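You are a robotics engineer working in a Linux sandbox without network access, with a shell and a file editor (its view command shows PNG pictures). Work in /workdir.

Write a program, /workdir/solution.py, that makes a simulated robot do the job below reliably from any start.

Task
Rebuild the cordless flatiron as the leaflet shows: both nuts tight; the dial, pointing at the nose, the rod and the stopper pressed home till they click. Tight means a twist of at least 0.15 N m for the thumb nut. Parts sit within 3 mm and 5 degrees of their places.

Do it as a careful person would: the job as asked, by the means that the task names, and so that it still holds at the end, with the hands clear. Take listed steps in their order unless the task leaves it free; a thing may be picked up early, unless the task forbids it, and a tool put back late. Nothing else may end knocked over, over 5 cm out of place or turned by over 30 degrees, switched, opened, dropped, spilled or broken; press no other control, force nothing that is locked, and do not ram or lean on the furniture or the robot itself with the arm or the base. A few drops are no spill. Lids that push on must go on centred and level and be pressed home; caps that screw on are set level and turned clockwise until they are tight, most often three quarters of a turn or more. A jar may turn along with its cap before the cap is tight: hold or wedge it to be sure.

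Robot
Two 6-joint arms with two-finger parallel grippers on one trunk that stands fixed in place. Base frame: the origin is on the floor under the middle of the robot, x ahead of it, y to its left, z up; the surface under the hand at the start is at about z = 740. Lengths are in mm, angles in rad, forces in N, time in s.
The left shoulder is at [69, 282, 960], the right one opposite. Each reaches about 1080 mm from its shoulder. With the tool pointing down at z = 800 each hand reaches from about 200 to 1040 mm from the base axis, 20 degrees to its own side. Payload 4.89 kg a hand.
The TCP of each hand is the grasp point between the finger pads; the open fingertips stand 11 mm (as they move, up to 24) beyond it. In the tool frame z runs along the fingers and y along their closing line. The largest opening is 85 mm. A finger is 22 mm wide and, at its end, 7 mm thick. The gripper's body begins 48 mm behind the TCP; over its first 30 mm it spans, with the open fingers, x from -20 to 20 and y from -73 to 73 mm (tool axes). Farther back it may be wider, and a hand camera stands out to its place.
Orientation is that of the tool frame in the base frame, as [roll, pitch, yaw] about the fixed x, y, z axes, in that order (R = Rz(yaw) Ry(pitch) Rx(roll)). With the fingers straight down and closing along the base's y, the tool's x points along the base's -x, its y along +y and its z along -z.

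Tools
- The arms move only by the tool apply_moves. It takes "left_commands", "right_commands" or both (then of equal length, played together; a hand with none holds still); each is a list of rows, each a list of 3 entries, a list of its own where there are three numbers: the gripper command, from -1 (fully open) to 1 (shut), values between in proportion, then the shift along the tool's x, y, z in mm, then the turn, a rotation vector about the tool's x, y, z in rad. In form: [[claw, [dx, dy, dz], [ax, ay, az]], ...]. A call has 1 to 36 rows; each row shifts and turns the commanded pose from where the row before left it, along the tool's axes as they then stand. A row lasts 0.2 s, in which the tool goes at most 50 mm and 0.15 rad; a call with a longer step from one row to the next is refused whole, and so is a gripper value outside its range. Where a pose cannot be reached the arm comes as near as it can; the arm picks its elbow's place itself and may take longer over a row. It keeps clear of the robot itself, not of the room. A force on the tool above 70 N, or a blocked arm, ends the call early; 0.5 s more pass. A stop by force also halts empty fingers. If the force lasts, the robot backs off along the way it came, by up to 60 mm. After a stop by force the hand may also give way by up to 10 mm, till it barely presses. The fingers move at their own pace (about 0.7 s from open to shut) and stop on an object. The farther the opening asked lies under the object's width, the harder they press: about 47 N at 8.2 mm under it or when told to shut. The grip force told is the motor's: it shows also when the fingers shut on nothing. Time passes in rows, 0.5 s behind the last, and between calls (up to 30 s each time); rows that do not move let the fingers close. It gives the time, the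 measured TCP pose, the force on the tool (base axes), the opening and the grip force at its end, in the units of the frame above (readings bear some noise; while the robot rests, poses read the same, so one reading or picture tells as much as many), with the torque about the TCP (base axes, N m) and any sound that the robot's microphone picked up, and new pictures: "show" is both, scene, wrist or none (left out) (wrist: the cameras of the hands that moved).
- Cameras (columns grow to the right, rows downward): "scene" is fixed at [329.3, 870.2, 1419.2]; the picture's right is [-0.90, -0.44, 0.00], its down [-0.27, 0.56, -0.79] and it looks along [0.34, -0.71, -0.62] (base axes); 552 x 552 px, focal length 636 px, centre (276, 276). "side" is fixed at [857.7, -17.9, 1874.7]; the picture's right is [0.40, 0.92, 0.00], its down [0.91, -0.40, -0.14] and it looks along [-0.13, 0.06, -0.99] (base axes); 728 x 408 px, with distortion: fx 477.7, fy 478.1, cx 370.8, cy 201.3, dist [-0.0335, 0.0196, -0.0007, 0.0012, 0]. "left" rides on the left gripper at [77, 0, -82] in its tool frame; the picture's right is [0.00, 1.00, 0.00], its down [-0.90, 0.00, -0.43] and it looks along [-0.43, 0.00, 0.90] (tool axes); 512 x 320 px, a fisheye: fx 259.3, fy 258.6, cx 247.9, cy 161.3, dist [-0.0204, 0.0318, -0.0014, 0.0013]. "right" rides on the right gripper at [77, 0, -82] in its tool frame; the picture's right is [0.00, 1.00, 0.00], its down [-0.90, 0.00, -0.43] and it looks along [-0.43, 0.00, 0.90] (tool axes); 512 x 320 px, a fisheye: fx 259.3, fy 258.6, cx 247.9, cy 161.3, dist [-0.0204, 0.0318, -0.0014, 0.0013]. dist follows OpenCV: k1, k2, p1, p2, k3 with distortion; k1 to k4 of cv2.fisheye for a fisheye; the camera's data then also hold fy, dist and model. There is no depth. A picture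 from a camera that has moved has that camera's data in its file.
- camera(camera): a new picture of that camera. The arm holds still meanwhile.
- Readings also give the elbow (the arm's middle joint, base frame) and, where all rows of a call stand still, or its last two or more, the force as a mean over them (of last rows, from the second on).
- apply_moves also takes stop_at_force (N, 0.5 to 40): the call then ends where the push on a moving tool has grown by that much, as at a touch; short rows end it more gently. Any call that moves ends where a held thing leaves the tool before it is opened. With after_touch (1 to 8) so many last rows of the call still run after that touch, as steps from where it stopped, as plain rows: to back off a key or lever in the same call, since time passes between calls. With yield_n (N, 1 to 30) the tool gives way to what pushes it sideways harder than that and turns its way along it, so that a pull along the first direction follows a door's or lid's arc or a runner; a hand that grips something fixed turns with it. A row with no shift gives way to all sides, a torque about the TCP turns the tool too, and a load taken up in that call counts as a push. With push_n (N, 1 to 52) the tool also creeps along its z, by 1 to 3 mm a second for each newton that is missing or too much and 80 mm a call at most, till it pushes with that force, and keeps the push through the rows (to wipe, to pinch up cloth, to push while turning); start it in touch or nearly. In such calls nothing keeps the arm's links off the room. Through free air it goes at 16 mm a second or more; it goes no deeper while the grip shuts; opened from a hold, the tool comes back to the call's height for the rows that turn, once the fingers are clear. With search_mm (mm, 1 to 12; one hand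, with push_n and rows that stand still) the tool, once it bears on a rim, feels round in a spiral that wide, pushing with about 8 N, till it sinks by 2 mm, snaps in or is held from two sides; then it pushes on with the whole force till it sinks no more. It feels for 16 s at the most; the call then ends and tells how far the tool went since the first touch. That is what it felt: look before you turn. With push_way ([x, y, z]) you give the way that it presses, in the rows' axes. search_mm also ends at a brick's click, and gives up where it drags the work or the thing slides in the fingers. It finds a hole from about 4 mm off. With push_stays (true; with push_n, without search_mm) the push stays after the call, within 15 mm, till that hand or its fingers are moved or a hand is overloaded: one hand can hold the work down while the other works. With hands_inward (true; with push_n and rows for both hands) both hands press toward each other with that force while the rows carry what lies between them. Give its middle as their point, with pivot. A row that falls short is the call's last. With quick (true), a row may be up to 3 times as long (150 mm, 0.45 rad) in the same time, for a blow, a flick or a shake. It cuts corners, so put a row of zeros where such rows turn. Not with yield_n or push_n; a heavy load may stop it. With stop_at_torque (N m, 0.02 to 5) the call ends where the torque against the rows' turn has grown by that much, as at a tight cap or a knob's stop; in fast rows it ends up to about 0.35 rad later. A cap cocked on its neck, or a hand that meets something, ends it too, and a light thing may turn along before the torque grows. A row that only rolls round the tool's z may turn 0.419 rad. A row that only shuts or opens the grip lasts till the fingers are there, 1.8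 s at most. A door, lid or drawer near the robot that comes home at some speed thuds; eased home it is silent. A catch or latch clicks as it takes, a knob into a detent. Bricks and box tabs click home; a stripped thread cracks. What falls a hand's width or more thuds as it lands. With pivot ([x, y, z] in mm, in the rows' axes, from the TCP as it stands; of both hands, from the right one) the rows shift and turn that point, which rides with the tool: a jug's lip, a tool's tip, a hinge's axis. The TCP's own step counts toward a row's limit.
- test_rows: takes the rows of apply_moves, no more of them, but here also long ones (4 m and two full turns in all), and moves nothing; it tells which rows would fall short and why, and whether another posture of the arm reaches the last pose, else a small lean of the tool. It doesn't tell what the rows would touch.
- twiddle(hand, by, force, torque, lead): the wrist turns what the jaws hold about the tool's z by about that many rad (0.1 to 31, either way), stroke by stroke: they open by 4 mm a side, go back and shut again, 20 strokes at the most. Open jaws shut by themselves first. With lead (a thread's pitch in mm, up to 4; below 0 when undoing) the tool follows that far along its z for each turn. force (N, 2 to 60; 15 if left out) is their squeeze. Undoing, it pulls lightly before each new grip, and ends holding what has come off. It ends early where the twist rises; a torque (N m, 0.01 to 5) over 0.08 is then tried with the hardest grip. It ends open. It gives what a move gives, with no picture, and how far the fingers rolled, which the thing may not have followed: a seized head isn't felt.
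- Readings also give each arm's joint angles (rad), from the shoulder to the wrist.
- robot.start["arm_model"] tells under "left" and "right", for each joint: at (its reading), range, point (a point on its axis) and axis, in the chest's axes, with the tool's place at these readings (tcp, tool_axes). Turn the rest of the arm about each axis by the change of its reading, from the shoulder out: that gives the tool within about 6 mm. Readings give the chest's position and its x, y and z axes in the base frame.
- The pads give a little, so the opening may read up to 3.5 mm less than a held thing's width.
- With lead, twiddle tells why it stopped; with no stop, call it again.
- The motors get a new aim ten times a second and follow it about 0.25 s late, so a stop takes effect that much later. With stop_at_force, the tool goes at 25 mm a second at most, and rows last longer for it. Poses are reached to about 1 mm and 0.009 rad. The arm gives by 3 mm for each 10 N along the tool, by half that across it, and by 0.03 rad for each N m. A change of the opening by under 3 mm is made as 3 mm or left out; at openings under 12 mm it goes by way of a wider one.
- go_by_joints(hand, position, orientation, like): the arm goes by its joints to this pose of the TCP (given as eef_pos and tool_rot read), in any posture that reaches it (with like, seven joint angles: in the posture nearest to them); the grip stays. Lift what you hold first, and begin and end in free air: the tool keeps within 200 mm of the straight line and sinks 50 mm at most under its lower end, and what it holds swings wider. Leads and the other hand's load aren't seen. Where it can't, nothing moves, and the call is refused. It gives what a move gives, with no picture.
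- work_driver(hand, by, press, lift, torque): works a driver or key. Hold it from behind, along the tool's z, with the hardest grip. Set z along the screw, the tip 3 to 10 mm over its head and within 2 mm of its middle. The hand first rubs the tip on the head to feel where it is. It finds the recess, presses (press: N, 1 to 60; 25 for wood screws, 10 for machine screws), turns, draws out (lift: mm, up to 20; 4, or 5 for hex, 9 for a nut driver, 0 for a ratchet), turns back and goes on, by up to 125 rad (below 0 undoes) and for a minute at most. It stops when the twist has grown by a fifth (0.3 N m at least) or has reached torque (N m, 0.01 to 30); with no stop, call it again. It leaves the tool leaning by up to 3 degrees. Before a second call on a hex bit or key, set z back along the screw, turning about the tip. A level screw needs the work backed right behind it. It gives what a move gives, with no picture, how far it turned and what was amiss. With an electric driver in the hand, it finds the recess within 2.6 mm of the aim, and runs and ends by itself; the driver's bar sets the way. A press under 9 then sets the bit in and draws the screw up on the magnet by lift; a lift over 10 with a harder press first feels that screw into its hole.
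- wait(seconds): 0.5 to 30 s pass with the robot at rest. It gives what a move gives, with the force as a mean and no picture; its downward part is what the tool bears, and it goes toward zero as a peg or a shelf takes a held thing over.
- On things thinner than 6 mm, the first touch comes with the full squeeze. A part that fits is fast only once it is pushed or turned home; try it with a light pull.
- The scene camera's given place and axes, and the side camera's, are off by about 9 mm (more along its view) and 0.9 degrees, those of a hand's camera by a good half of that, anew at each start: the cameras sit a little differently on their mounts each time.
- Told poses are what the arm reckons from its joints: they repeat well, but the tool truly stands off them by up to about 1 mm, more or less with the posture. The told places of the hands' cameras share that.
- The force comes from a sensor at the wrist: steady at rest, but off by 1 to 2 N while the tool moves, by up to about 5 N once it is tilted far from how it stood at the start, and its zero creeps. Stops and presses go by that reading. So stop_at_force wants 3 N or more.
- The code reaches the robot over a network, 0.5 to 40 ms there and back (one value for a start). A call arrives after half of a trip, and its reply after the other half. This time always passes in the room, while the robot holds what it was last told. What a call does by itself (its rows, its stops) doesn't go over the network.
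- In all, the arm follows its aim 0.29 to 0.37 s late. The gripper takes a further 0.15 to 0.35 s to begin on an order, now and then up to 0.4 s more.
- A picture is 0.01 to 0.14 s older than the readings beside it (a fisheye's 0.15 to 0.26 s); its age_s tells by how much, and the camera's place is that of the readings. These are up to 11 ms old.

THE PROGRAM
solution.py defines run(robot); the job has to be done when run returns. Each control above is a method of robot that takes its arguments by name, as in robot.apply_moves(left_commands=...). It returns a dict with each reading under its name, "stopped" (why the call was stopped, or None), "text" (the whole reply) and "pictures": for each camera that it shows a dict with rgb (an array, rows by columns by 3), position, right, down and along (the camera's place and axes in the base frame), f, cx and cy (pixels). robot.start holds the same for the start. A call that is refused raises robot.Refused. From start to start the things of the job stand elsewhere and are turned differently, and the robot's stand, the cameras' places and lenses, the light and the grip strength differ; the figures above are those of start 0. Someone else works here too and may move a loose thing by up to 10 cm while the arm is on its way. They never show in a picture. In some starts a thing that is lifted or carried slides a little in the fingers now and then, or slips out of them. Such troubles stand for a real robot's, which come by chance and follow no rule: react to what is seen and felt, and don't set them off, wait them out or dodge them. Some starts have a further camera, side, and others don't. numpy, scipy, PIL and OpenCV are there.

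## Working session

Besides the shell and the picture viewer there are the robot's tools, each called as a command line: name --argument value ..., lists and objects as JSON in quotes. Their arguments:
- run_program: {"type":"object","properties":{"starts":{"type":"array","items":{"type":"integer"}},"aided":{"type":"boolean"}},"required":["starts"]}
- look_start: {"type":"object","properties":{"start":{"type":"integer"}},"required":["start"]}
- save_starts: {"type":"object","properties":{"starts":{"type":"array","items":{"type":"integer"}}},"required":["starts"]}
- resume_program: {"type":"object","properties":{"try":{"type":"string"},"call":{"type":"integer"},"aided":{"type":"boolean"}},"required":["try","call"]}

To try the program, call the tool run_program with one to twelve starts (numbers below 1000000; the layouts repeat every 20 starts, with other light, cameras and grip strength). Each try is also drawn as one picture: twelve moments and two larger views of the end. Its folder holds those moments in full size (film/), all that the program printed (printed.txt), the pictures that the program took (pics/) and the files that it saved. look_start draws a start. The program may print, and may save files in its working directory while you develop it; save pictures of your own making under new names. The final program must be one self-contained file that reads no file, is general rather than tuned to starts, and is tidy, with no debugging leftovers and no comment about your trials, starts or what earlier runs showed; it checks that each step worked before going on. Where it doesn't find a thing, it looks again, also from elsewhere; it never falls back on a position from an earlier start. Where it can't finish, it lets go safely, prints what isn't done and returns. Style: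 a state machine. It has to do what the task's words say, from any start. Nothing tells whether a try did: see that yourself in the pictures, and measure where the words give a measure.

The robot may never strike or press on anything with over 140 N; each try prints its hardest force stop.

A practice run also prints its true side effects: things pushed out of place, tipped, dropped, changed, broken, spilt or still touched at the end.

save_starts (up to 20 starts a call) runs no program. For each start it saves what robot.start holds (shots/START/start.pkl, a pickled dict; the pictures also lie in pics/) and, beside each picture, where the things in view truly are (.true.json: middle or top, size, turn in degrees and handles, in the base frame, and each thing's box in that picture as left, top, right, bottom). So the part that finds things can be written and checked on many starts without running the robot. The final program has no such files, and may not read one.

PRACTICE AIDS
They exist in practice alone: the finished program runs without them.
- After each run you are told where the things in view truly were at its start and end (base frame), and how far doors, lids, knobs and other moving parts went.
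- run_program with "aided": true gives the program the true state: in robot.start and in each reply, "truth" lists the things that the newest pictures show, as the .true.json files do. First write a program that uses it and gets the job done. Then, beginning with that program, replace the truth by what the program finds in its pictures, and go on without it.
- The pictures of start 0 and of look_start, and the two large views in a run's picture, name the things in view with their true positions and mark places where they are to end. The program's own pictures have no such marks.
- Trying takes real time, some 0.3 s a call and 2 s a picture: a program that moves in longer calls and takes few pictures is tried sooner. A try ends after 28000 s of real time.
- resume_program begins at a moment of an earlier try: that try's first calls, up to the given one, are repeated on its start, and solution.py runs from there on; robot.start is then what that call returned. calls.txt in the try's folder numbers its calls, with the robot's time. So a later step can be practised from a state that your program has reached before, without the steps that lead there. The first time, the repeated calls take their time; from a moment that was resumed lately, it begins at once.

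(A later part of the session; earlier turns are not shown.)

```bash
cd /workdir/dev; wc -l src/*.py; cat src/25_parts.py; cat src/70_job.py
```

```text
  238 src/10_geometry.py
  168 src/20_models.py
  128 src/25_parts.py
  359 src/30_vision.py
   89 src/35_finding.py
  191 src/40_arm.py
  234 src/50_room.py
  144 src/60_planning.py
  519 src/70_job.py
 2070 total
# --------------------------------------------------------------------------
# The parts: how each is held, where it goes and how it is made fast
# --------------------------------------------------------------------------

ANY_YAW = tuple(range(0, 360, 15))


@dataclass(frozen=True, eq=False)
class Grasp:
    """The tool's pose in a part's frame, with the part's width there; `cant` leans the hand sideways to reach far."""
    pose: np.ndarray
    width: float
    pitch: float
    cant: float
    cost: float


def grasps(point, width, yaws, tips, pitches=(0, 12, 30), cost=0.0):
    """Grasps about a point, angles in degrees; `tips` are the fingertips' offsets (aside, beyond) from it, best first."""
    result = []
    pitches = sorted({(i, sign * pitch) for i, pitch in enumerate(pitches) for sign in (1, -1)})
    for yaw, (i, pitch), (j, (aside, beyond)) in itertools.product(yaws, pitches, enumerate(tips)):
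        pose = tool_pose(point, yaw * DEG) @ frame(turn=pitch * DEG * Y) @ frame((aside, 0, beyond - fingertip(width)))
        result += [Grasp(pose, width, pitch, cant * DEG, cost + 0.7 * i + 0.7 * j + abs(cant))
                   for cant in ((0, 10, -10) if pitch == 0 else (0,))]
    return result


def straight(*depths):
    return [(0, depth) for depth in depths]


SLANTED_TIPS = [(0, 7), (0, 4.5), (5.5, 5), (-5.5, 5), (0, 2), (4, 3), (-4, 3)]
PLUG_PITCHES = (0, 45, 50, 40, 90, 180, 75, 105, 135)
PLUG_MOUNTS = (0, -40, -45, -50)
RIGHTING = (45, 135)


@dataclass(frozen=True, eq=False)
class Part:
    """How a part is handled.

    `seat` is where its origin ends up in the iron, `entry` the height at which it meets its pin or hole,
    `pinch` how far under its width the fingers are asked to close, `play` how askew it may sit before
    it is made fast, and `give` how far it may slide in the fingers before it is gripped anew.
    """
    grasps: list
    seat: tuple = (0, 0, 0)
    entry: float = 0.0
    mount_pitches: tuple = (0,)
    fastening: str = ""
    pinch: float = 9.0
    play: float = 12 * DEG
    give: float = 2.6

    @property
    def slack(self):
        """How far above its seat the part may come to rest before it is made fast."""
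        return {"press": 5.0, "screw": 7.5}.get(self.fastening, 2.5)


PARTS = {
    "soleplate": Part(grasps((0, 0, 100), 6, (90, 270), straight(29), (0,))
                      + grasps((REAR_X, 0, 100), 6, (90, 270), straight(29), (0,), cost=3)),
    "gasket": Part(grasps((0, 0, 4.7), 21.8, ANY_YAW, [(0, 3.2), (4, 3.2), (-4, 3.2), (0, 2)])
                   + grasps((0, 0, 4.7), 21.8, ANY_YAW, [(0, 2), (7, 1), (-7, 1)], RIGHTING, cost=3),
                   (NOZZLE_X, 0, SOLE_TOP), NOZZLE_TOP, pinch=3.5),
    "skirt": Part([grasp for x in (66, 50, 82, 36, 98)
                   for grasp in grasps((x, 0, 15), 52.7, (0, 180), straight(4), cost=abs(x - 66) / 8)],
                  (0, 0, SOLE_TOP), STUD_TOP),
    "dial": Part(grasps((0, 0, 6), 41, ANY_YAW, straight(3.5, 2, 0))
                 + grasps((0, 0, 6), 41, ANY_YAW, [(0, 4), (7, 2), (-7, 2)], RIGHTING, cost=3),
                 (SPINDLE_X, 0, SKIRT_TOP), SPINDLE_TOP, fastening="press", play=3 * DEG),
    "heel block": Part(grasps((0, 0, 45), 32.8, (90, 270), straight(20, 12))
                       + grasps((0, 0, 45), 50.4, (0, 180), straight(20, 12))
                       + grasps((0, 0, 27), 33, (90, 270), straight(8), RIGHTING, cost=3)
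                       + grasps((0, 0, 27), 50.6, (0, 180), straight(8), RIGHTING, cost=3),
                       (REAR_X, 0, SKIRT_TOP), STUD_TOP, play=4 * DEG, give=3.5),
    "tank": Part(grasps((6, 0, 24), 52, (0, 180), straight(6))
                 + grasps((13, 0, 45), 60, (90, 270), straight(10), cost=6)
                 + grasps((10, 0, 20), 52, (0, 180), straight(6), RIGHTING, cost=3)
                 + grasps((13, 0, 45), 60, (90, 270), straight(5), (45,), cost=8),
                 (0, 0, SKIRT_TOP), STUD_TOP, play=4 * DEG, give=4),
    "handle": Part([grasp for x in (74, 58, 90, 42, 106)
                    for grasp in grasps((x, 0, 8), 30, (0, 180), straight(5, 2), cost=abs(x - 74) / 8)],
                   (0, 0, TANK_TOP), STUD_TOP, give=5),
    **{name: Part(grasps((0, 0, 8), 23.5, ANY_YAW, [(0, 5), (0, 3), (4, 5), (-4, 5), (0, 1)])
                  + grasps((0, 0, 8), 23.5, ANY_YAW, [(0, 3.5), (5, 3), (-5, 3)], RIGHTING, cost=3),
                  (x, 0, HANDLE_TOP), STUD_TOP, fastening="screw")
       for name, x in zip(NUTS, (0, REAR_X))},
    "stopper": Part(grasps((0, 0, 15.5), 18, ANY_YAW, SLANTED_TIPS, PLUG_PITCHES)
                    + grasps((0, 0, 10.5), 18, ANY_YAW, straight(1.5), (135,), cost=2),
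                    (FILLER_X, 0, SHELF_TOP - 8), SHELF_TOP, PLUG_MOUNTS, "press"),
    "rod": Part(grasps((0, 0, 50), 18, ANY_YAW, SLANTED_TIPS, PLUG_PITCHES)
                + grasps((0, 0, 28), 9.8, (0, 180), straight(4, 2), (90, 84), cost=4)
                + grasps((0, 0, 14), 9.8, (0, 180), straight(3, 1.5), (90, 84), cost=6),
                (NOZZLE_X, 0, HANDLE_TOP - 40), HANDLE_TOP, PLUG_MOUNTS, "press"),
}


@lru_cache(maxsize=None)
def assembled(names):
    """The shape of the iron with these parts on it."""
    shapes = [(KINDS[name].shape, np.array(PARTS[name].seat)) for name in names]
    return Shape([solid + seat for shape, seat in shapes for solid in shape.solids],
                 [mark + seat for shape, seat in shapes for mark in shape.marks], spacing=3)


def alike(name, pose):
    """The poses in which the part looks and works as in this one."""
    step = KINDS[name].period or 15 * DEG
    return [pose @ frame(turn=yaw * Z) for yaw in np.arange(0, 2 * np.pi - 0.01, step)]


def misplacement(name, pose, seat):
    """How far a part is beside its seat, above it, and turned out of it (for a round part: tilted)."""
    offset = inverse(seat) @ pose
    askew = abs(yaw_of(offset)) if KINDS[name].period else length(swing(Z, offset[:3, 2]))
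    return length(offset[:2, 3]), moved(offset, KINDS[name].shape.centre * (1, 1, 0))[2], askew


def unrolled(pose):
    """The pose of a round part, rolled about its axis until its y is level."""
    axis = pose[:3, 2]
    side = unit(np.cross(Z, axis)) if abs(axis[2]) < 0.995 else unit(np.cross(axis, X))
    return frame(pose[:3, 3], np.stack([np.cross(side, axis), side, axis], 1))


# --------------------------------------------------------------------------
# The job
# --------------------------------------------------------------------------

SURVEY_PLACES = ((560, 330), (750, 330), (750, 110), (560, 110))
CALIBRATION_VIEWS = ((0, -15, 260), (80, -10, 250), (80, 25, 220), (0, 25, 200), (-80, 25, 220), (-80, -10, 250))
WORK_PLACE = (600, 0)
STAGING_PLACE = (520, 240)
SLIDES = [frame(shift, pitch * DEG * Y) for shift in (0 * Z, 6 * Z, 6 * X, -6 * X) for pitch in (0, 12, -12)]
NUT_TORQUE = 0.25
THREAD_PITCH = 1.0
BRACE_DISTANCE = 116.0
TRIES_PER_PART = 12


class State(Enum):
    SURVEY = auto()
    CALIBRATE = auto()
    SEARCH = auto()
    FIND = auto()
    PLAN = auto()
    NUDGE = auto()
    GRIP = auto()
    SET_DOWN = auto()
    MOUNT = auto()
    PRESS = auto()
    SCREW = auto()
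    CHECK = auto()
    RECOVER = auto()
    FINISH = auto()
    DONE = auto()


@dataclass
class Step:
    """What is known of the work on the present part."""
    places: list = None
    fallen: bool = False
    close_ups: list = ()
    grasp: Grasp = None
    purpose: State = None
    push: tuple = None
    spurned: tuple = ()
    hold: np.ndarray = None
    regrips: int = 0
    second_go: bool = False
    on_iron: bool = False
    fast: bool = False
    tries: int = 0
    failed: State = None
    trouble: str = "no grasp served"


class Job:
    """The state machine: each state has a method of its name, which returns the next state."""

    def __init__(self, robot):
        self.robot, self.room = robot, Room()
        self.arms = left, right = Arm(robot, "left"), Arm(robot, "right")
        left.partner, right.partner = right, left
        self.arm, self.uncalibrated = right, list(self.arms)
        self.to_do, self.overview, self.step = list(PARTS), [], Step()

    def run(self):
        state = State.SURVEY
        while state is not State.DONE:
            if self.step.tries >= TRIES_PER_PART:
                state = State.FINISH
            try:
                state = getattr(self, state.name.lower())()
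            except (Setback, self.robot.Refused) as trouble:
                self.step.tries, self.step.trouble = self.step.tries + 1, str(trouble)
                self.step.failed, state = state, State.RECOVER

    @property
    def name(self):
        return self.to_do[0]

    @property
    def part(self):
        return PARTS[self.name]

    @property
    def iron(self):
        return self.room.things["soleplate"]

    @property
    def seat(self):
        return self.iron.pose @ frame(self.part.seat)

    @property
    def holding(self):
        return self.arm.squeeze > 2 and self.arm.width > self.arm.opening + 0.5

    # ---- moving and looking

    def go(self, goal, arm=None):
        arm = arm or self.arm
        stopped = arm.follow(self.room.route(arm, goal), settle=2)
        if stopped:
            raise Setback(f"the {arm.side} arm stopped on its way: {stopped}")
        arm.trim()

    def park(self, arm):
        if gap(arm.tool, arm.rest)[0] > 10:
            self.go(arm.rest, arm)

    def use(self, arm):
        """Makes this the working arm, with the other one out of its way."""
        self.park(arm.partner)
        self.arm = arm

    def arm_for(self, point):
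        left, right = self.arms
        return left if point[1] > 150 else right

    def look(self, tool):
        """A picture from this pose; it also tells anew how a carried part sits in the fingers."""
        self.go(tool)
        view = self.arm.picture()
        if self.arm.load:
            self.check_load(view)
        return view

    def look_from_first(self, tools, space):
        """A list with the picture from the first of these poses that has so much space, if any has."""
        arm = self.arm
        clear = (tool for tool in tools if self.room.clearance(arm, tool, arm.width, arm.load, spare=1) > space)
        return [self.look(tool) for tool in itertools.islice(clear, 1)]

    def look_at(self, thing, candidates=None, count=2):
        tools = choose_viewpoints(self.room, self.arm, thing, candidates or viewpoints_around(thing), count)
        if not tools:
            raise Setback("there is no clear place to look from")
        return [self.look(tool) for tool in tools]

    def check_load(self, view):
        """Measures how the part sits in the fingers; of pictures that agree, the clearest counts."""
        arm, step, others = self.arm, self.step, self.room.others(*TRAYS)
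        before = Thing(arm.load.shape, view.tool @ arm.load.pose, arm.load.score)
        usual = BETWEEN_PADS if before.shape.radius > 45 else AS_GRIPPED
        held = settle(before, [view], usual, BETWEEN_PADS, SLIDES, others, view.tool[:3, :3])
        if held.score < 0.3:
            raise Setback(f"the {self.name} does not show between the fingers as it should")
        if support(before, [view], others) > held.score - 0.12:
            held = likeliest([before, held])
        view.carried, arm.load = [held], Thing(held.shape, inverse(view.tool) @ held.pose, held.score)
        slide = gap(inverse(step.hold), inverse(arm.load.pose))[0]
        if step.regrips < 2 and (slide > self.part.give or length(step.hold[:3, 2] - arm.load.pose[:3, 2]) > 7 * DEG):
            step.regrips += 1
            raise Setback(f"the {self.name} has slid in the fingers")

    def locate_iron(self, views):
        """Measures where the iron stands, searching ever farther from where it stood."""
        iron, others = self.iron, self.room.others("soleplate", *TRAYS)
        best = fit(iron, views, STANDING, others, (8, 4, 3, 2))
        for shifts, yaws in (((0,), range(-12, 13, 3)), (range(-80, 81, 40), range(-32, 33, 4))):
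            if best.score < 0.5:
                poses = [shifted(turned(iron.pose, yaw * DEG * Z, iron.centre), shift)
                         for yaw in yaws for shift in box(shifts, shifts, [0])]
                best = likeliest([best, fit(scan(views, iron.shape, poses, 28)[0], views, STANDING, others)])
        if best.score < 0.4:
            raise Setback("the iron is not where it was")
        iron.pose, iron.score = shifted(best.pose, (self.room.table - best.pose[2, 3]) * Z), best.score

    def find_on_iron(self, views):
        """The part as it sits in its place, or higher up on its pin."""
        kind, others = KINDS[self.name], self.room.others(self.name, *TRAYS)
        seated = fit(Thing(kind.shape, self.seat), views, SEATED, others, (4, 3, 2))
        if seated.score > 0.55:
            return seated
        poses = [self.seat @ frame(height * Z, yaw * DEG * Z) for yaw in (range(-24, 25, 8) if kind.period else (0,))
                 for height in np.arange(3, self.part.entry - self.part.seat[2] + 3, 4)]
        higher = likeliest(fit(guess, views, FREE, others) for guess in scan(views, kind.shape, poses, 4))
        return higher if higher.score > seated.score + 0.12 else seated

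    def let_go(self):
        """Opens the fingers as far as there is room and lifts them clear of the part."""
        arm, room, name = self.arm, self.room, self.name
        thing, arm.load = Thing(arm.load.shape, arm.tool @ arm.load.pose), None
        room.note(name, thing)
        self.step.places = None
        self.step.on_iron = bool(self.room.built) and length((thing.pose - self.seat)[:2, 3]) < 25
        arm.set_opening(leeway(room, arm, shifted(arm.tool, 2 * Z), self.step.grasp.width, (name,))[0])
        self.withdraw(arm)

    def withdraw(self, arm):
        """Lifts the hand and what it holds straight up until they are clear of everything; an empty hand then opens."""
        widths = [arm.width] if arm.load else [arm.width, 0, FULL_OPENING]
        rise = next((rise for rise in range(0, 150, 10) if all(
            self.room.clearance(arm, shifted(arm.aim, rise * Z), width, arm.load) > 25 for width in widths)), 45)
        stopped = rise and arm.rise(rise)
        if not arm.load and arm.opening < FULL_OPENING:
            arm.set_opening(FULL_OPENING)
        return stopped

    def put_down_here(self):
        self.arm.lower(self.room.table + 20, 25, 4)
        self.arm.bear_down(3)
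        self.let_go()

    # ---- states

    def survey(self):
        """Looks over the table from high up and finds the large things."""
        self.overview = []
        for arm in self.arms:
            self.use(arm)
            places = [tool_pose((x - 30 * self.step.tries, arm.outward * y, 1060)) for x, y in SURVEY_PLACES]
< truncated lines 349-370 >
... *TRAYS)
        calibrate(arm.camera, views, things, [room.things["leaflet"]])
        for name, thing in room.things.items():
            chosen = best_views(views, thing, count=4)
            if thing not in things and chosen and arm.outward * thing.centre[1] > -100:
                room.things[name] = fit(scan(chosen, thing.shape, [thing.pose], 16)[0], chosen, FLAT)
        for name in self.to_do:
            known = room.things.get(name)
            if not known or known.score < 0.55:
                found = room.guesses(name, views[-len(CALIBRATION_VIEWS):], KINDS[name].rests)
                if found and found[0].score > (known.score if known else KINDS[name].least):
                    room.note(name, found[0])
        self.uncalibrated.pop()
        return State.CALIBRATE if self.uncalibrated else State.FIND

    def search(self):
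        """Looks for the part where it was last seen, then place by place all over the table."""
        room, name, step = self.room, self.name, self.step
        if step.places is None:
            last = room.last_seen.get(name, room.trays[0].centre)
            places = [*box(range(310, 900, 190), range(-450, 600, 250), [room.table])]
            places = sorted((place for place in places if room.top[cell_of(place)]), key=lambda p: length(p - last))
            step.places = [last] + [tray.centre for tray in room.trays if not step.fallen] + places
        while step.places:
            patch = Thing(SEARCH_PATCH, frame((*step.places.pop(0)[:2], room.table)))
            self.use(self.arm_for(patch.centre))
            views = [self.look(tool) for tool in choose_viewpoints(room, self.arm, patch, viewpoints_around(patch))]
            room.refresh(views)
            if views and room.find(name, views, fallen=step.fallen):
                return State.FIND
        step.places, step.tries, step.fallen, step.on_iron = None, step.tries + 2, True, bool(self.room.built)
        raise Setback(f"the {name} is nowhere to be seen")

    def find(self):
        """Takes a close look at the next part and measures how it lies."""
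        room, name, step = self.room, self.name, self.step
        if name not in room.things:
            return State.SEARCH
        self.use(self.arm_for(room.things[name].centre))
        step.close_ups = self.look_at(room.things[name])
        room.refresh(step.close_ups, name)
        return State.PLAN if room.measure(name, step.close_ups, step.fallen) else State.SEARCH

    def seat_goals(self):
        return [(0, pose) for pose in alike(self.name, self.seat)]

    def staging_goals(self):
        """Lists of poses in which to lay the part down for a better grasp, the most useful first."""
        kind = KINDS[self.name]
        wish, space = (STAGING_PLACE * np.array([1, self.arm.outward]), 90) if self.room.built else (WORK_PLACE, 125)
        spot = self.room.free_spot(self.name, wish, space)
        tiers = [(kind.rests[0], (0, 15, -15, 30, -30))] + [(rest, range(-180, 180, 15)) for rest in kind.rests + kind.upsets]
        for rest, yaws in tiers:
            yield [(abs(yaw) / 15 + above, pose) for yaw in yaws for above in (0, 3, 6)
                   for pose in alike(self.name, resting(kind.shape, rest, yaw * DEG, spot + above * Z))]

    def plan(self):
        """Picks a grasp that serves to mount the part or to lay it down better; failing that, a way to push it free."""
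        room, step = self.room, self.step
        untried = [grasp for grasp in self.part.grasps if grasp not in step.spurned]
        plans = [(State.SET_DOWN, untried, goals) for goals in self.staging_goals()]
        if room.built and (step.on_iron or room.lies_plainly(self.name)):
            direct = [grasp for grasp in untried if grasp.pitch in self.part.mount_pitches]
            plans.insert(0, (State.MOUNT, direct, self.seat_goals()))
        for ignore in ((), self.to_do):
            for step.purpose, candidates, goals in plans if ignore or len(step.spurned) < 2 else ():
                step.grasp = choose_grasp(room, self.arm, self.name, candidates, goals, ignore)
                if step.grasp:
                    return State.GRIP
            step.push = None if step.on_iron else choose_nudge(room, self.arm, self.name, ignore)
            if step.push:
                return State.NUDGE
        step.spurned = ()
        raise Setback(f"the fingers cannot get at the {self.name}")

    def nudge(self):
        """Pushes the part gently away from whatever keeps the fingers from it."""
        arm, step, thing = self.arm, self.step, self.room.things[self.name]
        start, end = step.push
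        step.tries, step.spurned = step.tries + 1, ()
        arm.set_opening(0)
        self.go(shifted(start, 25 * Z))
        arm.home_in(start)
        if not arm.lower(start[2, 3], 20, 5):
            arm.slide(end, 12, stop_at_force=6)
            thing.pose = shifted(thing.pose, (arm.aim - start)[:3, 3])
            arm.slide(shifted(arm.aim, 4 * unit((start - end)[:3, 3])))
        self.withdraw(arm)
        return State.FIND

    def grip(self):
        """Picks the part up, having made sure at the last moment that it is still there."""
        arm, room, name, step = self.arm, self.room, self.name, self.step
        thing, grasp, spurned = room.things[name], step.grasp, step.spurned
        step.spurned += (grasp,)
        tool = grasping_tool(thing, grasp)
        above = shifted(tool, (thing.corners[:, 2].max() - tool[2, 3] + 45) * Z)
        view = self.look(above)
        room.refresh([view], name)
        again = fit(thing, [view], FLAT, room.others(name))
        if gap(again.pose, thing.pose)[0] > 4 or again.score < 0.55 * thing.score:
            step.spurned = spurned
            raise Setback(f"the {name} has moved")
        thing = fit(thing, step.close_ups + [view], FLAT, room.others(name), (3, 2))
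        tool = grasping_tool(thing, grasp)
        opening = leeway(room, arm, tool, grasp.width, (name,))[0]
        arm.set_opening(opening)
        above = shifted(tool, (above[2, 3] - tool[2, 3] - 8) * Z)
        arm.slide(above)
        arm.home_in(above)
        if arm.lower(tool[2, 3], 25, 7) and arm.tool[2, 3] > tool[2, 3] + 1.5:
            raise Setback(f"the fingers met something on their way to the {name}")
        if arm.set_opening(grasp.width - self.part.pinch) or abs(arm.width + 1 - grasp.width) > 5:
            arm.set_opening(opening)
            raise Setback(f"the fingers did not close on the {name}")
        step.hold = inverse(grasp.pose) if grasp.cant else inverse(arm.tool) @ thing.pose
        step.spurned, step.second_go = (), False
        arm.load = Thing(room.things.pop(name).shape, step.hold)
        if self.withdraw(arm) or not self.holding:
            raise Setback(f"the {name} did not come up")
        return step.purpose

    def release_pose(self, goal_lists):
        """The tool pose that puts the held part at a goal of the first list that allows it."""
        for goals in goal_lists:
            tool = choose_release(self.room, self.arm, self.name, inverse(self.arm.load.pose), self.step.grasp.width,
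                                  [(cost, shifted(goal, 2 * Z)) for cost, goal in goals])[1]
            if tool is not None:
                return shifted(tool, -2 * Z)
        raise Setback(f"the {self.name} sits too badly in the fingers")

    def set_down(self):
        """Lays the part on a free place of the table."""
        arm, tool = self.arm, self.release_pose(self.staging_goals())
        self.step.tries += 1
        self.go(shifted(tool, 22 * Z))
        arm.lower(tool[2, 3] + 2, 15, 5)
        arm.bear_down(4)
        self.let_go()
        return State.FIND if self.room.built else State.CHECK

    def mount(self):
        """Measures the iron and the part in the fingers, then lowers the one onto the other."""
        arm, part = self.arm, self.part
        first_go, self.step.second_go = not self.step.second_go, False
        tool = self.release_pose([self.seat_goals()])
        turn = inverse(self.seat) @ tool @ arm.load.pose
        on_table, aside = shifted(tool, -part.seat[2] * Z), arm.aim[1, 3] - tool[1, 3]
        side, travel = np.copysign(1, aside), part.entry - part.seat[2]
        views = self.look_from_first([shifted(on_table, (0, side * 160, height)) for height in range(50, 200, 25)], 20)
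        views += self.look_at(self.iron, viewpoints_beside(shifted(on_table, (STUD_TOP + 20) * Z), side), 1)
        self.locate_iron(views)
        hover = max(travel + 14, STUD_TOP - 15 - part.seat[2])
        views.append(self.look(shifted(self.seat @ turn @ inverse(arm.load.pose), hover * Z)))
        self.locate_iron(views)
        tool = self.seat @ turn @ inverse(arm.load.pose)
        above = shifted(tool, (travel + 5) * Z)
        arm.slide(above, 30)
        arm.home_in(above)
        arm.clicked, seated = False, tool[2, 3]
        for height, speed in ((max(travel - 7, 2), 6), (2, 25)):
            if arm.aim[2, 3] > seated + height + 1 and arm.lower(seated + height, speed, 9):
                break
        arm.bear_down(7)
        if arm.tool[2, 3] > seated + part.slack:
            arm.bear_down(12, search_mm=4)
            arm.bear_down(7)
        if not self.holding or arm.tool[2, 3] > seated + part.slack:
            self.step.second_go = first_go
            raise Setback(f"the {self.name} did not go down into its place")
        self.let_go()
        return State.CHECK

    def press(self):
        """Presses the part home with the shut fingertips, no harder than it takes to make it click."""
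        arm, top = self.arm, moved(self.seat, KINDS[self.name].shape.high[2] * Z)
        tool = tool_pose(top + fingertip(0) * Z, yaw_of(self.iron.pose))
        self.withdraw(arm)
        arm.set_opening(0)
        self.go(shifted(tool, 14 * Z))
        arm.lower(tool[2, 3] + 4, 15, 4)
        for force in (15, 26, 38, 52):
            arm.bear_down(force, 5)
            if arm.clicked:
                break
        self.step.fast = arm.clicked
        self.withdraw(arm)
        if not self.step.fast:
            raise Setback(f"the {self.name} did not click")
        return State.CHECK

    def screw(self):
        """Turns the nut clockwise until it is tight, while the other hand keeps the iron from turning along."""
        arm, helper, width = self.arm, self.arm.partner, self.step.grasp.width
        tool = tool_pose(self.seat[:3, 3] + (fingertip(width) + 4) * Z, yaw_of(self.iron.pose))
        self.go(shifted(tool, 30 * Z))
        arm.set_opening(width + 12)
        arm.home_in(tool)
        away = np.sign(REAR_X / 2 - self.part.seat[0]) * self.seat[:3, 0]
        with self.room.including(Thing(TURNING_HAND, self.seat)):
            brace = shifted(choose_brace(self.room, helper, self.seat[:3, 3] + BRACE_DISTANCE * away, away), 14 * Z)
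            helper.set_opening(0)
            self.go(brace @ frame(-60 * Z), helper)
            helper.slide(brace, 100, settle=2)
            helper.lower(brace[2, 3] - 11, 20, 5)
            if helper.bear_down(15, push_stays=True) or abs(helper.tool[2, 3] + 15 - brace[2, 3]) > 6:
                raise Setback("the steadying hand did not come to rest on the handle")
            for _ in range(6):
                if arm.lower(tool[2, 3], 25, 6):
                    raise Setback(f"the fingers did not get around the {self.name}")
                report = arm.twiddle(by=25, force=15, torque=NUT_TORQUE, lead=THREAD_PITCH)
                self.step.fast = "rose to the torque asked for" in report
                if "stopped" in report:
                    break
            helper.rise(14)
            helper.slide(brace @ frame(-60 * Z))
            self.park(helper)
        helper.set_opening(FULL_OPENING)
        self.withdraw(arm)
        if not self.step.fast:
            raise Setback(f"the {self.name} did not get tight")
        return State.CHECK

    def check(self):
        """Looks whether the part sits in its place, and sends it on to be made fast or to be set on anew."""
        room, name, step, part = self.room, self.name, self.step, self.part
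        if self.room.built:
            room.things[name] = Thing(KINDS[name].shape, self.seat)
            step.close_ups = self.look_at(room.things[name])
            self.locate_iron(step.close_ups)
            seen = room.things[name] = self.find_on_iron(step.close_ups)
            aside, above, askew = misplacement(name, seen.pose, self.seat)
            if seen.score < 0.45 or aside > 6:
                step.on_iron, step.fallen = step.fast, True
                del room.things[name]
                raise Setback(f"the {name} does not show on the iron")
            if step.fast and (above > 3 or askew > 5 * DEG):
                raise Setback(f"the {name} is fast, but not in its place")
            if not step.fast and (above > part.slack + 0.5 or askew > part.play):
                step.tries, step.on_iron = step.tries + 1, True
                return State.PLAN
            if part.fastening and not step.fast:
                return State[part.fastening.upper()]
            del room.things[name]
        elif not room.measure(name, self.look_at(self.iron)):
            raise Setback("the soleplate is not where it was put")
        else:
            room.bare |= room.on_tray(GRID)
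        self.room.built += (self.to_do.pop(0),)
        self.iron.shape, self.step = assembled(self.room.built), Step()
        return State.FIND if self.to_do else State.FINISH

    def recover(self):
        """Gets the hands out of whatever went wrong and picks the state from which to go on."""
        arm, step = self.arm, self.step
        if arm.load and not self.holding:
            self.let_go()
            self.room.note(self.name, None)
            step.fallen = True
        elif arm.load and step.failed is State.SET_DOWN:
            self.put_down_here()
        self.withdraw(arm.partner)
        self.withdraw(arm)
        if self.uncalibrated:
            return State.SURVEY
        self.park(arm.partner)
        if arm.load:
            return State.MOUNT if step.second_go else State.SET_DOWN
        return State.CHECK if step.on_iron else State.FIND

    def finish(self):
        """Lays down what is still held, takes the hands clear and tells what, if anything, is left undone."""
        for lay_down in (self.set_down, self.put_down_here):
            with suppress(Setback, self.robot.Refused):
                if self.arm.load:
                    lay_down()
        for arm in self.arms:
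            with suppress(Setback, self.robot.Refused):
                self.withdraw(arm)
                self.park(arm)
        if self.to_do:
            print(f"Not done: {', '.join(self.to_do)} ({self.step.trouble}).")
        else:
            print("The iron is rebuilt: both nuts are tight; the dial, the stopper and the rod have clicked.")
        return State.DONE


def run(robot):
    Job(robot).run()
```

```bash
cd /workdir/dev; cat src/50_room.py
```

```text
# --------------------------------------------------------------------------
# The room as far as it is known, and ways through it
# --------------------------------------------------------------------------

TILTS = [frame(turn=25 * DEG * axis) for axis in (X, -X, Y, -Y)]


class Room:
    """The table and the things on it."""

    def __init__(self):
        self.table = 740.0
        self.things, self.last_seen, self.built = {}, {}, ()
        self.right_wall, self.back_wall = -np.inf, np.inf
        self.top = self.bare = np.zeros(GRID.shape[:2], bool)

    def others(self, *names):
        return [thing for name, thing in self.things.items() if name not in names]

    @contextmanager
    def including(self, thing):
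        """Counts the thing among the obstacles for a while."""
        self.things["passing"] = thing
        try:
            yield thing
        finally:
            del self.things["passing"]

    @property
    def trays(self):
        return [thing for name, thing in self.things.items() if name in TRAYS]

    def on_tray(self, points):
        inside = [(np.abs(moved(inverse(tray.pose), points)) < TRAY.high)[..., :2].all(-1) for tray in self.trays]
        return np.any(inside, axis=0)

    def floor(self, point):
        """The height of what lies under this point: the table, a tray or the iron."""
        floor = self.table + TRAY_FLOOR * self.on_tray(point)
        if self.built:
            column = box([point[0]], [point[1]], self.table + np.arange(HANDLE_TOP + 1))
            return column[self.things["soleplate"].distance(column) < 0.1, 2].max(initial=floor)
        return floor

    def map_table(self, views):
        """Finds how far the table's top reaches and where it is bare."""
        wood = cv2.morphologyEx(chart(views, WOOD, self.table), cv2.MORPH_OPEN, disc(3))
        if wood.max() > 0.85:
            low, high = np.percentile(GRID[wood > 0.85], [0.2, 99.8], axis=0)
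            self.top, self.bare = ((GRID >= low) & (GRID <= high)).all(-1), wood > 0.65
            self.right_wall, self.back_wall = low[1], high[0]

    def accounted_for(self, name):
        """The things whose colours are not to be taken for this one's; of the iron, only its grey parts."""
        if not KINDS[name].loose or not self.built:
            return self.others(name, *TRAYS * KINDS[name].loose)
        showing = self.built[2:] or self.built
        return self.others(name, "soleplate", *TRAYS) + [
            Thing(KINDS[part].shape, self.things["soleplate"].pose @ frame(PARTS[part].seat))
            for part in showing if {KINDS[name].paint, KINDS[part].paint} <= {WHITE, NEUTRAL, BLACK}]

    def traces(self, name, views):
        """A chart of where the views show the colour of this thing."""
        kind, known = KINDS[name], self.accounted_for(name)
        share = chart(views, kind.paint, self.table + kind.chart_height, known)
        if kind.loose and kind.paint is NEUTRAL:
            bumps = np.maximum(*[chart(views, None, self.table + height, known) for height in (21, 29)])
            share = np.where(self.on_tray(GRID), cv2.dilate(np.clip(bumps / 0.025 - 0.6, 0, 1), disc(1)), share)
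        return share * cv2.erode(self.top.astype(np.uint8), disc(10 * kind.loose), borderValue=0)

    def guesses(self, name, views, rests, near=None):
        """Ways in which the views may show the thing; with `near`, only in that neighbourhood."""
        kind = KINDS[name]
        poses, known = rest_poses(kind, rests), self.others(name, *TRAYS * kind.loose)
        allowed = self.top & (near is None or length((GRID - near)[..., :2]) < 130)
        places = list(itertools.islice(blobs(self.traces(name, views), kind.shape, poses, allowed), 5))
        if near is not None and not any(length((place - near)[:2]) < 8 and strength > 0.8 * kind.painted
                                        for place, strength, _ in places):
            places.append((near * (1, 1, 0), 0.8 * kind.painted, poses))
        found = []
        for place, strength, suited in places:
            suited = [shifted(pose, place + self.floor(place) * Z) for pose in suited]
            chosen = best_views(views, Thing(kind.shape, suited[0]), known)
            chosen = [view for view in chosen if view.camera is chosen[0].camera]
            for guess in scan(chosen, kind.shape, suited, 11 + 0.13 * kind.shape.radius, 2 + len(rests)) if chosen else []:
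                thing = fit(guess, chosen, FLAT, known)
                thing.score *= min(1.0, strength / kind.painted)
                found.append(thing)
        return sorted(found, key=lambda thing: -thing.score)

    def find(self, name, views, near=None, fallen=False):
        """Searches the views for a thing; forgets it where they do not show it."""
        kind = KINDS[name]
        found = self.guesses(name, views, kind.rests + kind.upsets * fallen, near)
        return self.note(name, found[0] if found and found[0].score > kind.least * (0.7 if fallen else 1) else None)

    def measure(self, name, views, fallen=False):
        """Finds in close-ups just how a thing lies, even if it is upset or leans on something."""
        kind, near, others = KINDS[name], self.things[name].centre, self.others(name)
        found = self.guesses(name, views, kind.rests, near)
        if kind.upsets and (fallen or not found or found[0].score < 0.5):
            found = self.guesses(name, views, kind.rests + kind.upsets, near)
        rivals = [thing for thing in found if length(thing.centre - found[0].centre) < kind.shape.radius
                  and (found[0].score < 0.6 or thing.score > found[0].score - 0.1)]
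        rivals = [self.leaning(thing, views, others) or thing for thing in rivals[:4]]
        rivals = [thing for thing in rivals if thing.score > max(kind.least + 0.1, likeliest(rivals).score - 0.1)]
        best = max(rivals, key=lambda thing: evidence(thing, views), default=None)
        if best:
            self.bare[cells_near(best, 12)] = best in found
            if name == "gasket" and self.reversed_gasket(best, views):
                best.pose = turned(best.pose, np.pi * best.pose[:3, 1], best.centre)
            if not kind.period:
                best.pose = unrolled(best.pose)
        return self.note(name, best)

    def leaning(self, thing, views, others):
        """The thing as it leans on something, if the views clearly show that it does."""
        propped = self.propped(thing)
        free = settle(thing, views, FLAT, FREE, TILTS, others, gain=0.03 if propped else 0.15)
        if np.abs(free.corners - thing.corners)[:, 2].max() > (1 if propped else 5):
            return free
        thing.score = max(thing.score, free.score)
        return None

    def reversed_gasket(self, gasket, views):
        """Whether the gasket's sides are the other way round; on edge they are taken to be as it was laid down."""
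        if gasket.pose[2, 2] > 0.99:
            return all(shows_chamfer(gasket, view) for view in views)
        return gasket.pose[:2, 2] @ self.things["gasket"].pose[:2, 2] < -0.7

    def note(self, name, thing):
        """Records where a thing is, or with None that it is missing; tells which."""
        self.things.pop(name, None)
        if thing:
            self.things[name], self.last_seen[name] = thing, thing.centre
        return bool(thing)

    def propped(self, thing):
        """Whether the thing would reach into a tray if it lay like that."""
        return min(tray.distance(moved(thing.pose, thing.shape.skin)).min() for tray in self.trays) < -1.2

    def lies_plainly(self, name):
        """Whether the thing is well seen and rests on a flat surface, so that its height and tilt are certain."""
        thing = self.things[name]
        level = any(length(thing.pose[2, :3] - frame(turn=rest)[2, :3]) < 0.01 for rest in KINDS[name].rests)
        return level and thing.score > 0.45 and not self.propped(thing)

    def refresh(self, views, *spared):
        """Looks again for the parts that should be in these views but are not where they were."""
        for name, thing in list(self.things.items()):
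            others = self.others(name, *TRAYS)
            shown = [view for view in views if view.scale(thing.centre) > 1 and view.shows(thing.corners, others).all()]
            if KINDS[name].loose and name not in spared and shown:
                if fit(thing, shown, FLAT, others).score < max(KINDS[name].least, 0.6 * thing.score):
                    self.find(name, views, thing.centre)

    def add_blocks(self, views):
        """Gives the two wooden blocks to the tray, and the end of it, where the views show them."""
        tops = [mark.mean(0) + (10, 10, 0) for mark in FITTINGS_TRAY.marks[1:]]
        wood = chart(views, WOOD, self.table + 20)
        options = [(tray, tray.pose @ frame(turn=yaw * Z)) for tray in self.trays for yaw in (0, np.pi)]
        tray, pose = max(options, key=lambda option: sum(wood[cell_of(top)] for top in moved(option[1], tops)))
        tray.shape, tray.pose = FITTINGS_TRAY, pose

    def openness(self, name):
        """How far each cell is from the table's edge and from everything but the named thing."""
        taken = [cells_near(thing, 3) for thing in self.others(name)]
        free = self.bare & self.top & ~np.any(taken, axis=0)
        return cv2.distanceTransform(np.pad(free, 1).astype(np.uint8), cv2.DIST_L2, 5)[1:-1, 1:-1] * CELL

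    def free_spot(self, name, wish, space):
        """A bare place near the wish that takes the part, lying along x, if possible with that much space about it."""
        half = (KINDS[name].shape.high - KINDS[name].shape.low) / 2
        stretch = max(0, round((half[0] - half[1]) / CELL))
        room = cv2.erode(self.openness(name), np.ones((2 * stretch + 1, 1)))
        lack = 4 * np.maximum(0, space - room) + 40 * np.maximum(0, half[1:].max() + 30 - room)
        cost = length(GRID[..., :2] - wish) + lack
        spot = GRID[np.unravel_index(cost.argmin(), cost.shape)]
        return spot + self.floor(spot) * Z

    def room_for(self, body, ignore=(), within=30.0):
        """How far a body stays from the things on the table."""
        skin, least = moved(body.pose, body.shape.skin), within
        for thing in self.others(*ignore):
            if length(thing.centre - body.centre) < thing.shape.radius + body.shape.radius + least:
                near = thing.distance(skin, least + 25).min()
                if near < least + 25:
                    least = min(least, near, body.distance(moved(thing.pose, thing.shape.skin), within).min())
        return least

    def clearance(self, arm, tool, width, load=None, ignore=(), spare=0.0):
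        """How far arm, hand and load stay from everything; -inf if the pose is out of reach."""
        links = arm.links(tool, spare)
        if links is None:
            return -np.inf
        hand = Thing(gripper_shape(round(width)), tool)
        gaps = [self._within_walls(links) - LINK_RADIUS, self._within_walls(hand.corners),
                self.room_for(hand, ignore), arm.room_to_partner(tool)]
        gaps += [thing.distance(links, 90).min() - LINK_RADIUS for thing in self.others(*ignore)]
        if load is not None:
            carried = Thing(load.shape, tool @ load.pose)
            gaps += [self._within_walls(carried.corners), self.room_for(carried, ignore)]
        return min(gaps)

    def _within_walls(self, points):
        return min(points[:, 2].min() - self.table, points[:, 1].min() - self.right_wall,
                   self.back_wall - points[:, 0].max())

    def route(self, arm, goal, **pace):
        """The lowest way to the goal that keeps clear of everything: up, across and down."""
        start = arm.aim

        def free(pose):
            return self.clearance(arm, pose, arm.width, arm.load)

        def raised(pose, height):
            """As near to that height as the arm gets; if need be, nearer to the shoulder."""
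            rise = max(0.0, height - pose[2, 3])
            inward = unit((arm.base - pose[:3, 3]) * (1, 1, 0))
            options = [shifted(pose, rise * (Z + slant * inward)) for slant in (0, 0.3, 0.6)]
            return next((option for option in options if arm.links(option) is not None), options[0])

        ample = min(18.0, 3 + 0.2 * gap(start, goal)[0] + 20 * gap(start, goal)[1])
        at_start, at_goal = min(free(start) - 1.5, 2.0), min(free(goal) - 1.5, 2.0)
        for wanted, height in itertools.product((ample, 3), min(start[2, 3], goal[2, 3]) + np.arange(0, 330, 25)):
            top_start, top_goal = raised(start, height), raised(goal, height)
            legs = [(top_start, top_goal, wanted), (start, top_start, at_start), (top_goal, goal, at_goal)]
            if all(free(pose) >= need for a, b, need in legs for pose in arm.line(a, b, 90, 0.6)):
                corners = [start, top_start, top_goal, goal]
                legs = [arm.line(a, b, **pace) for a, b in itertools.pairwise(corners) if not np.allclose(a, b)]
                return [pose for leg in legs for pose in leg] or [goal]
        raise Setback(f"no clear way for the {arm.side} arm")
```

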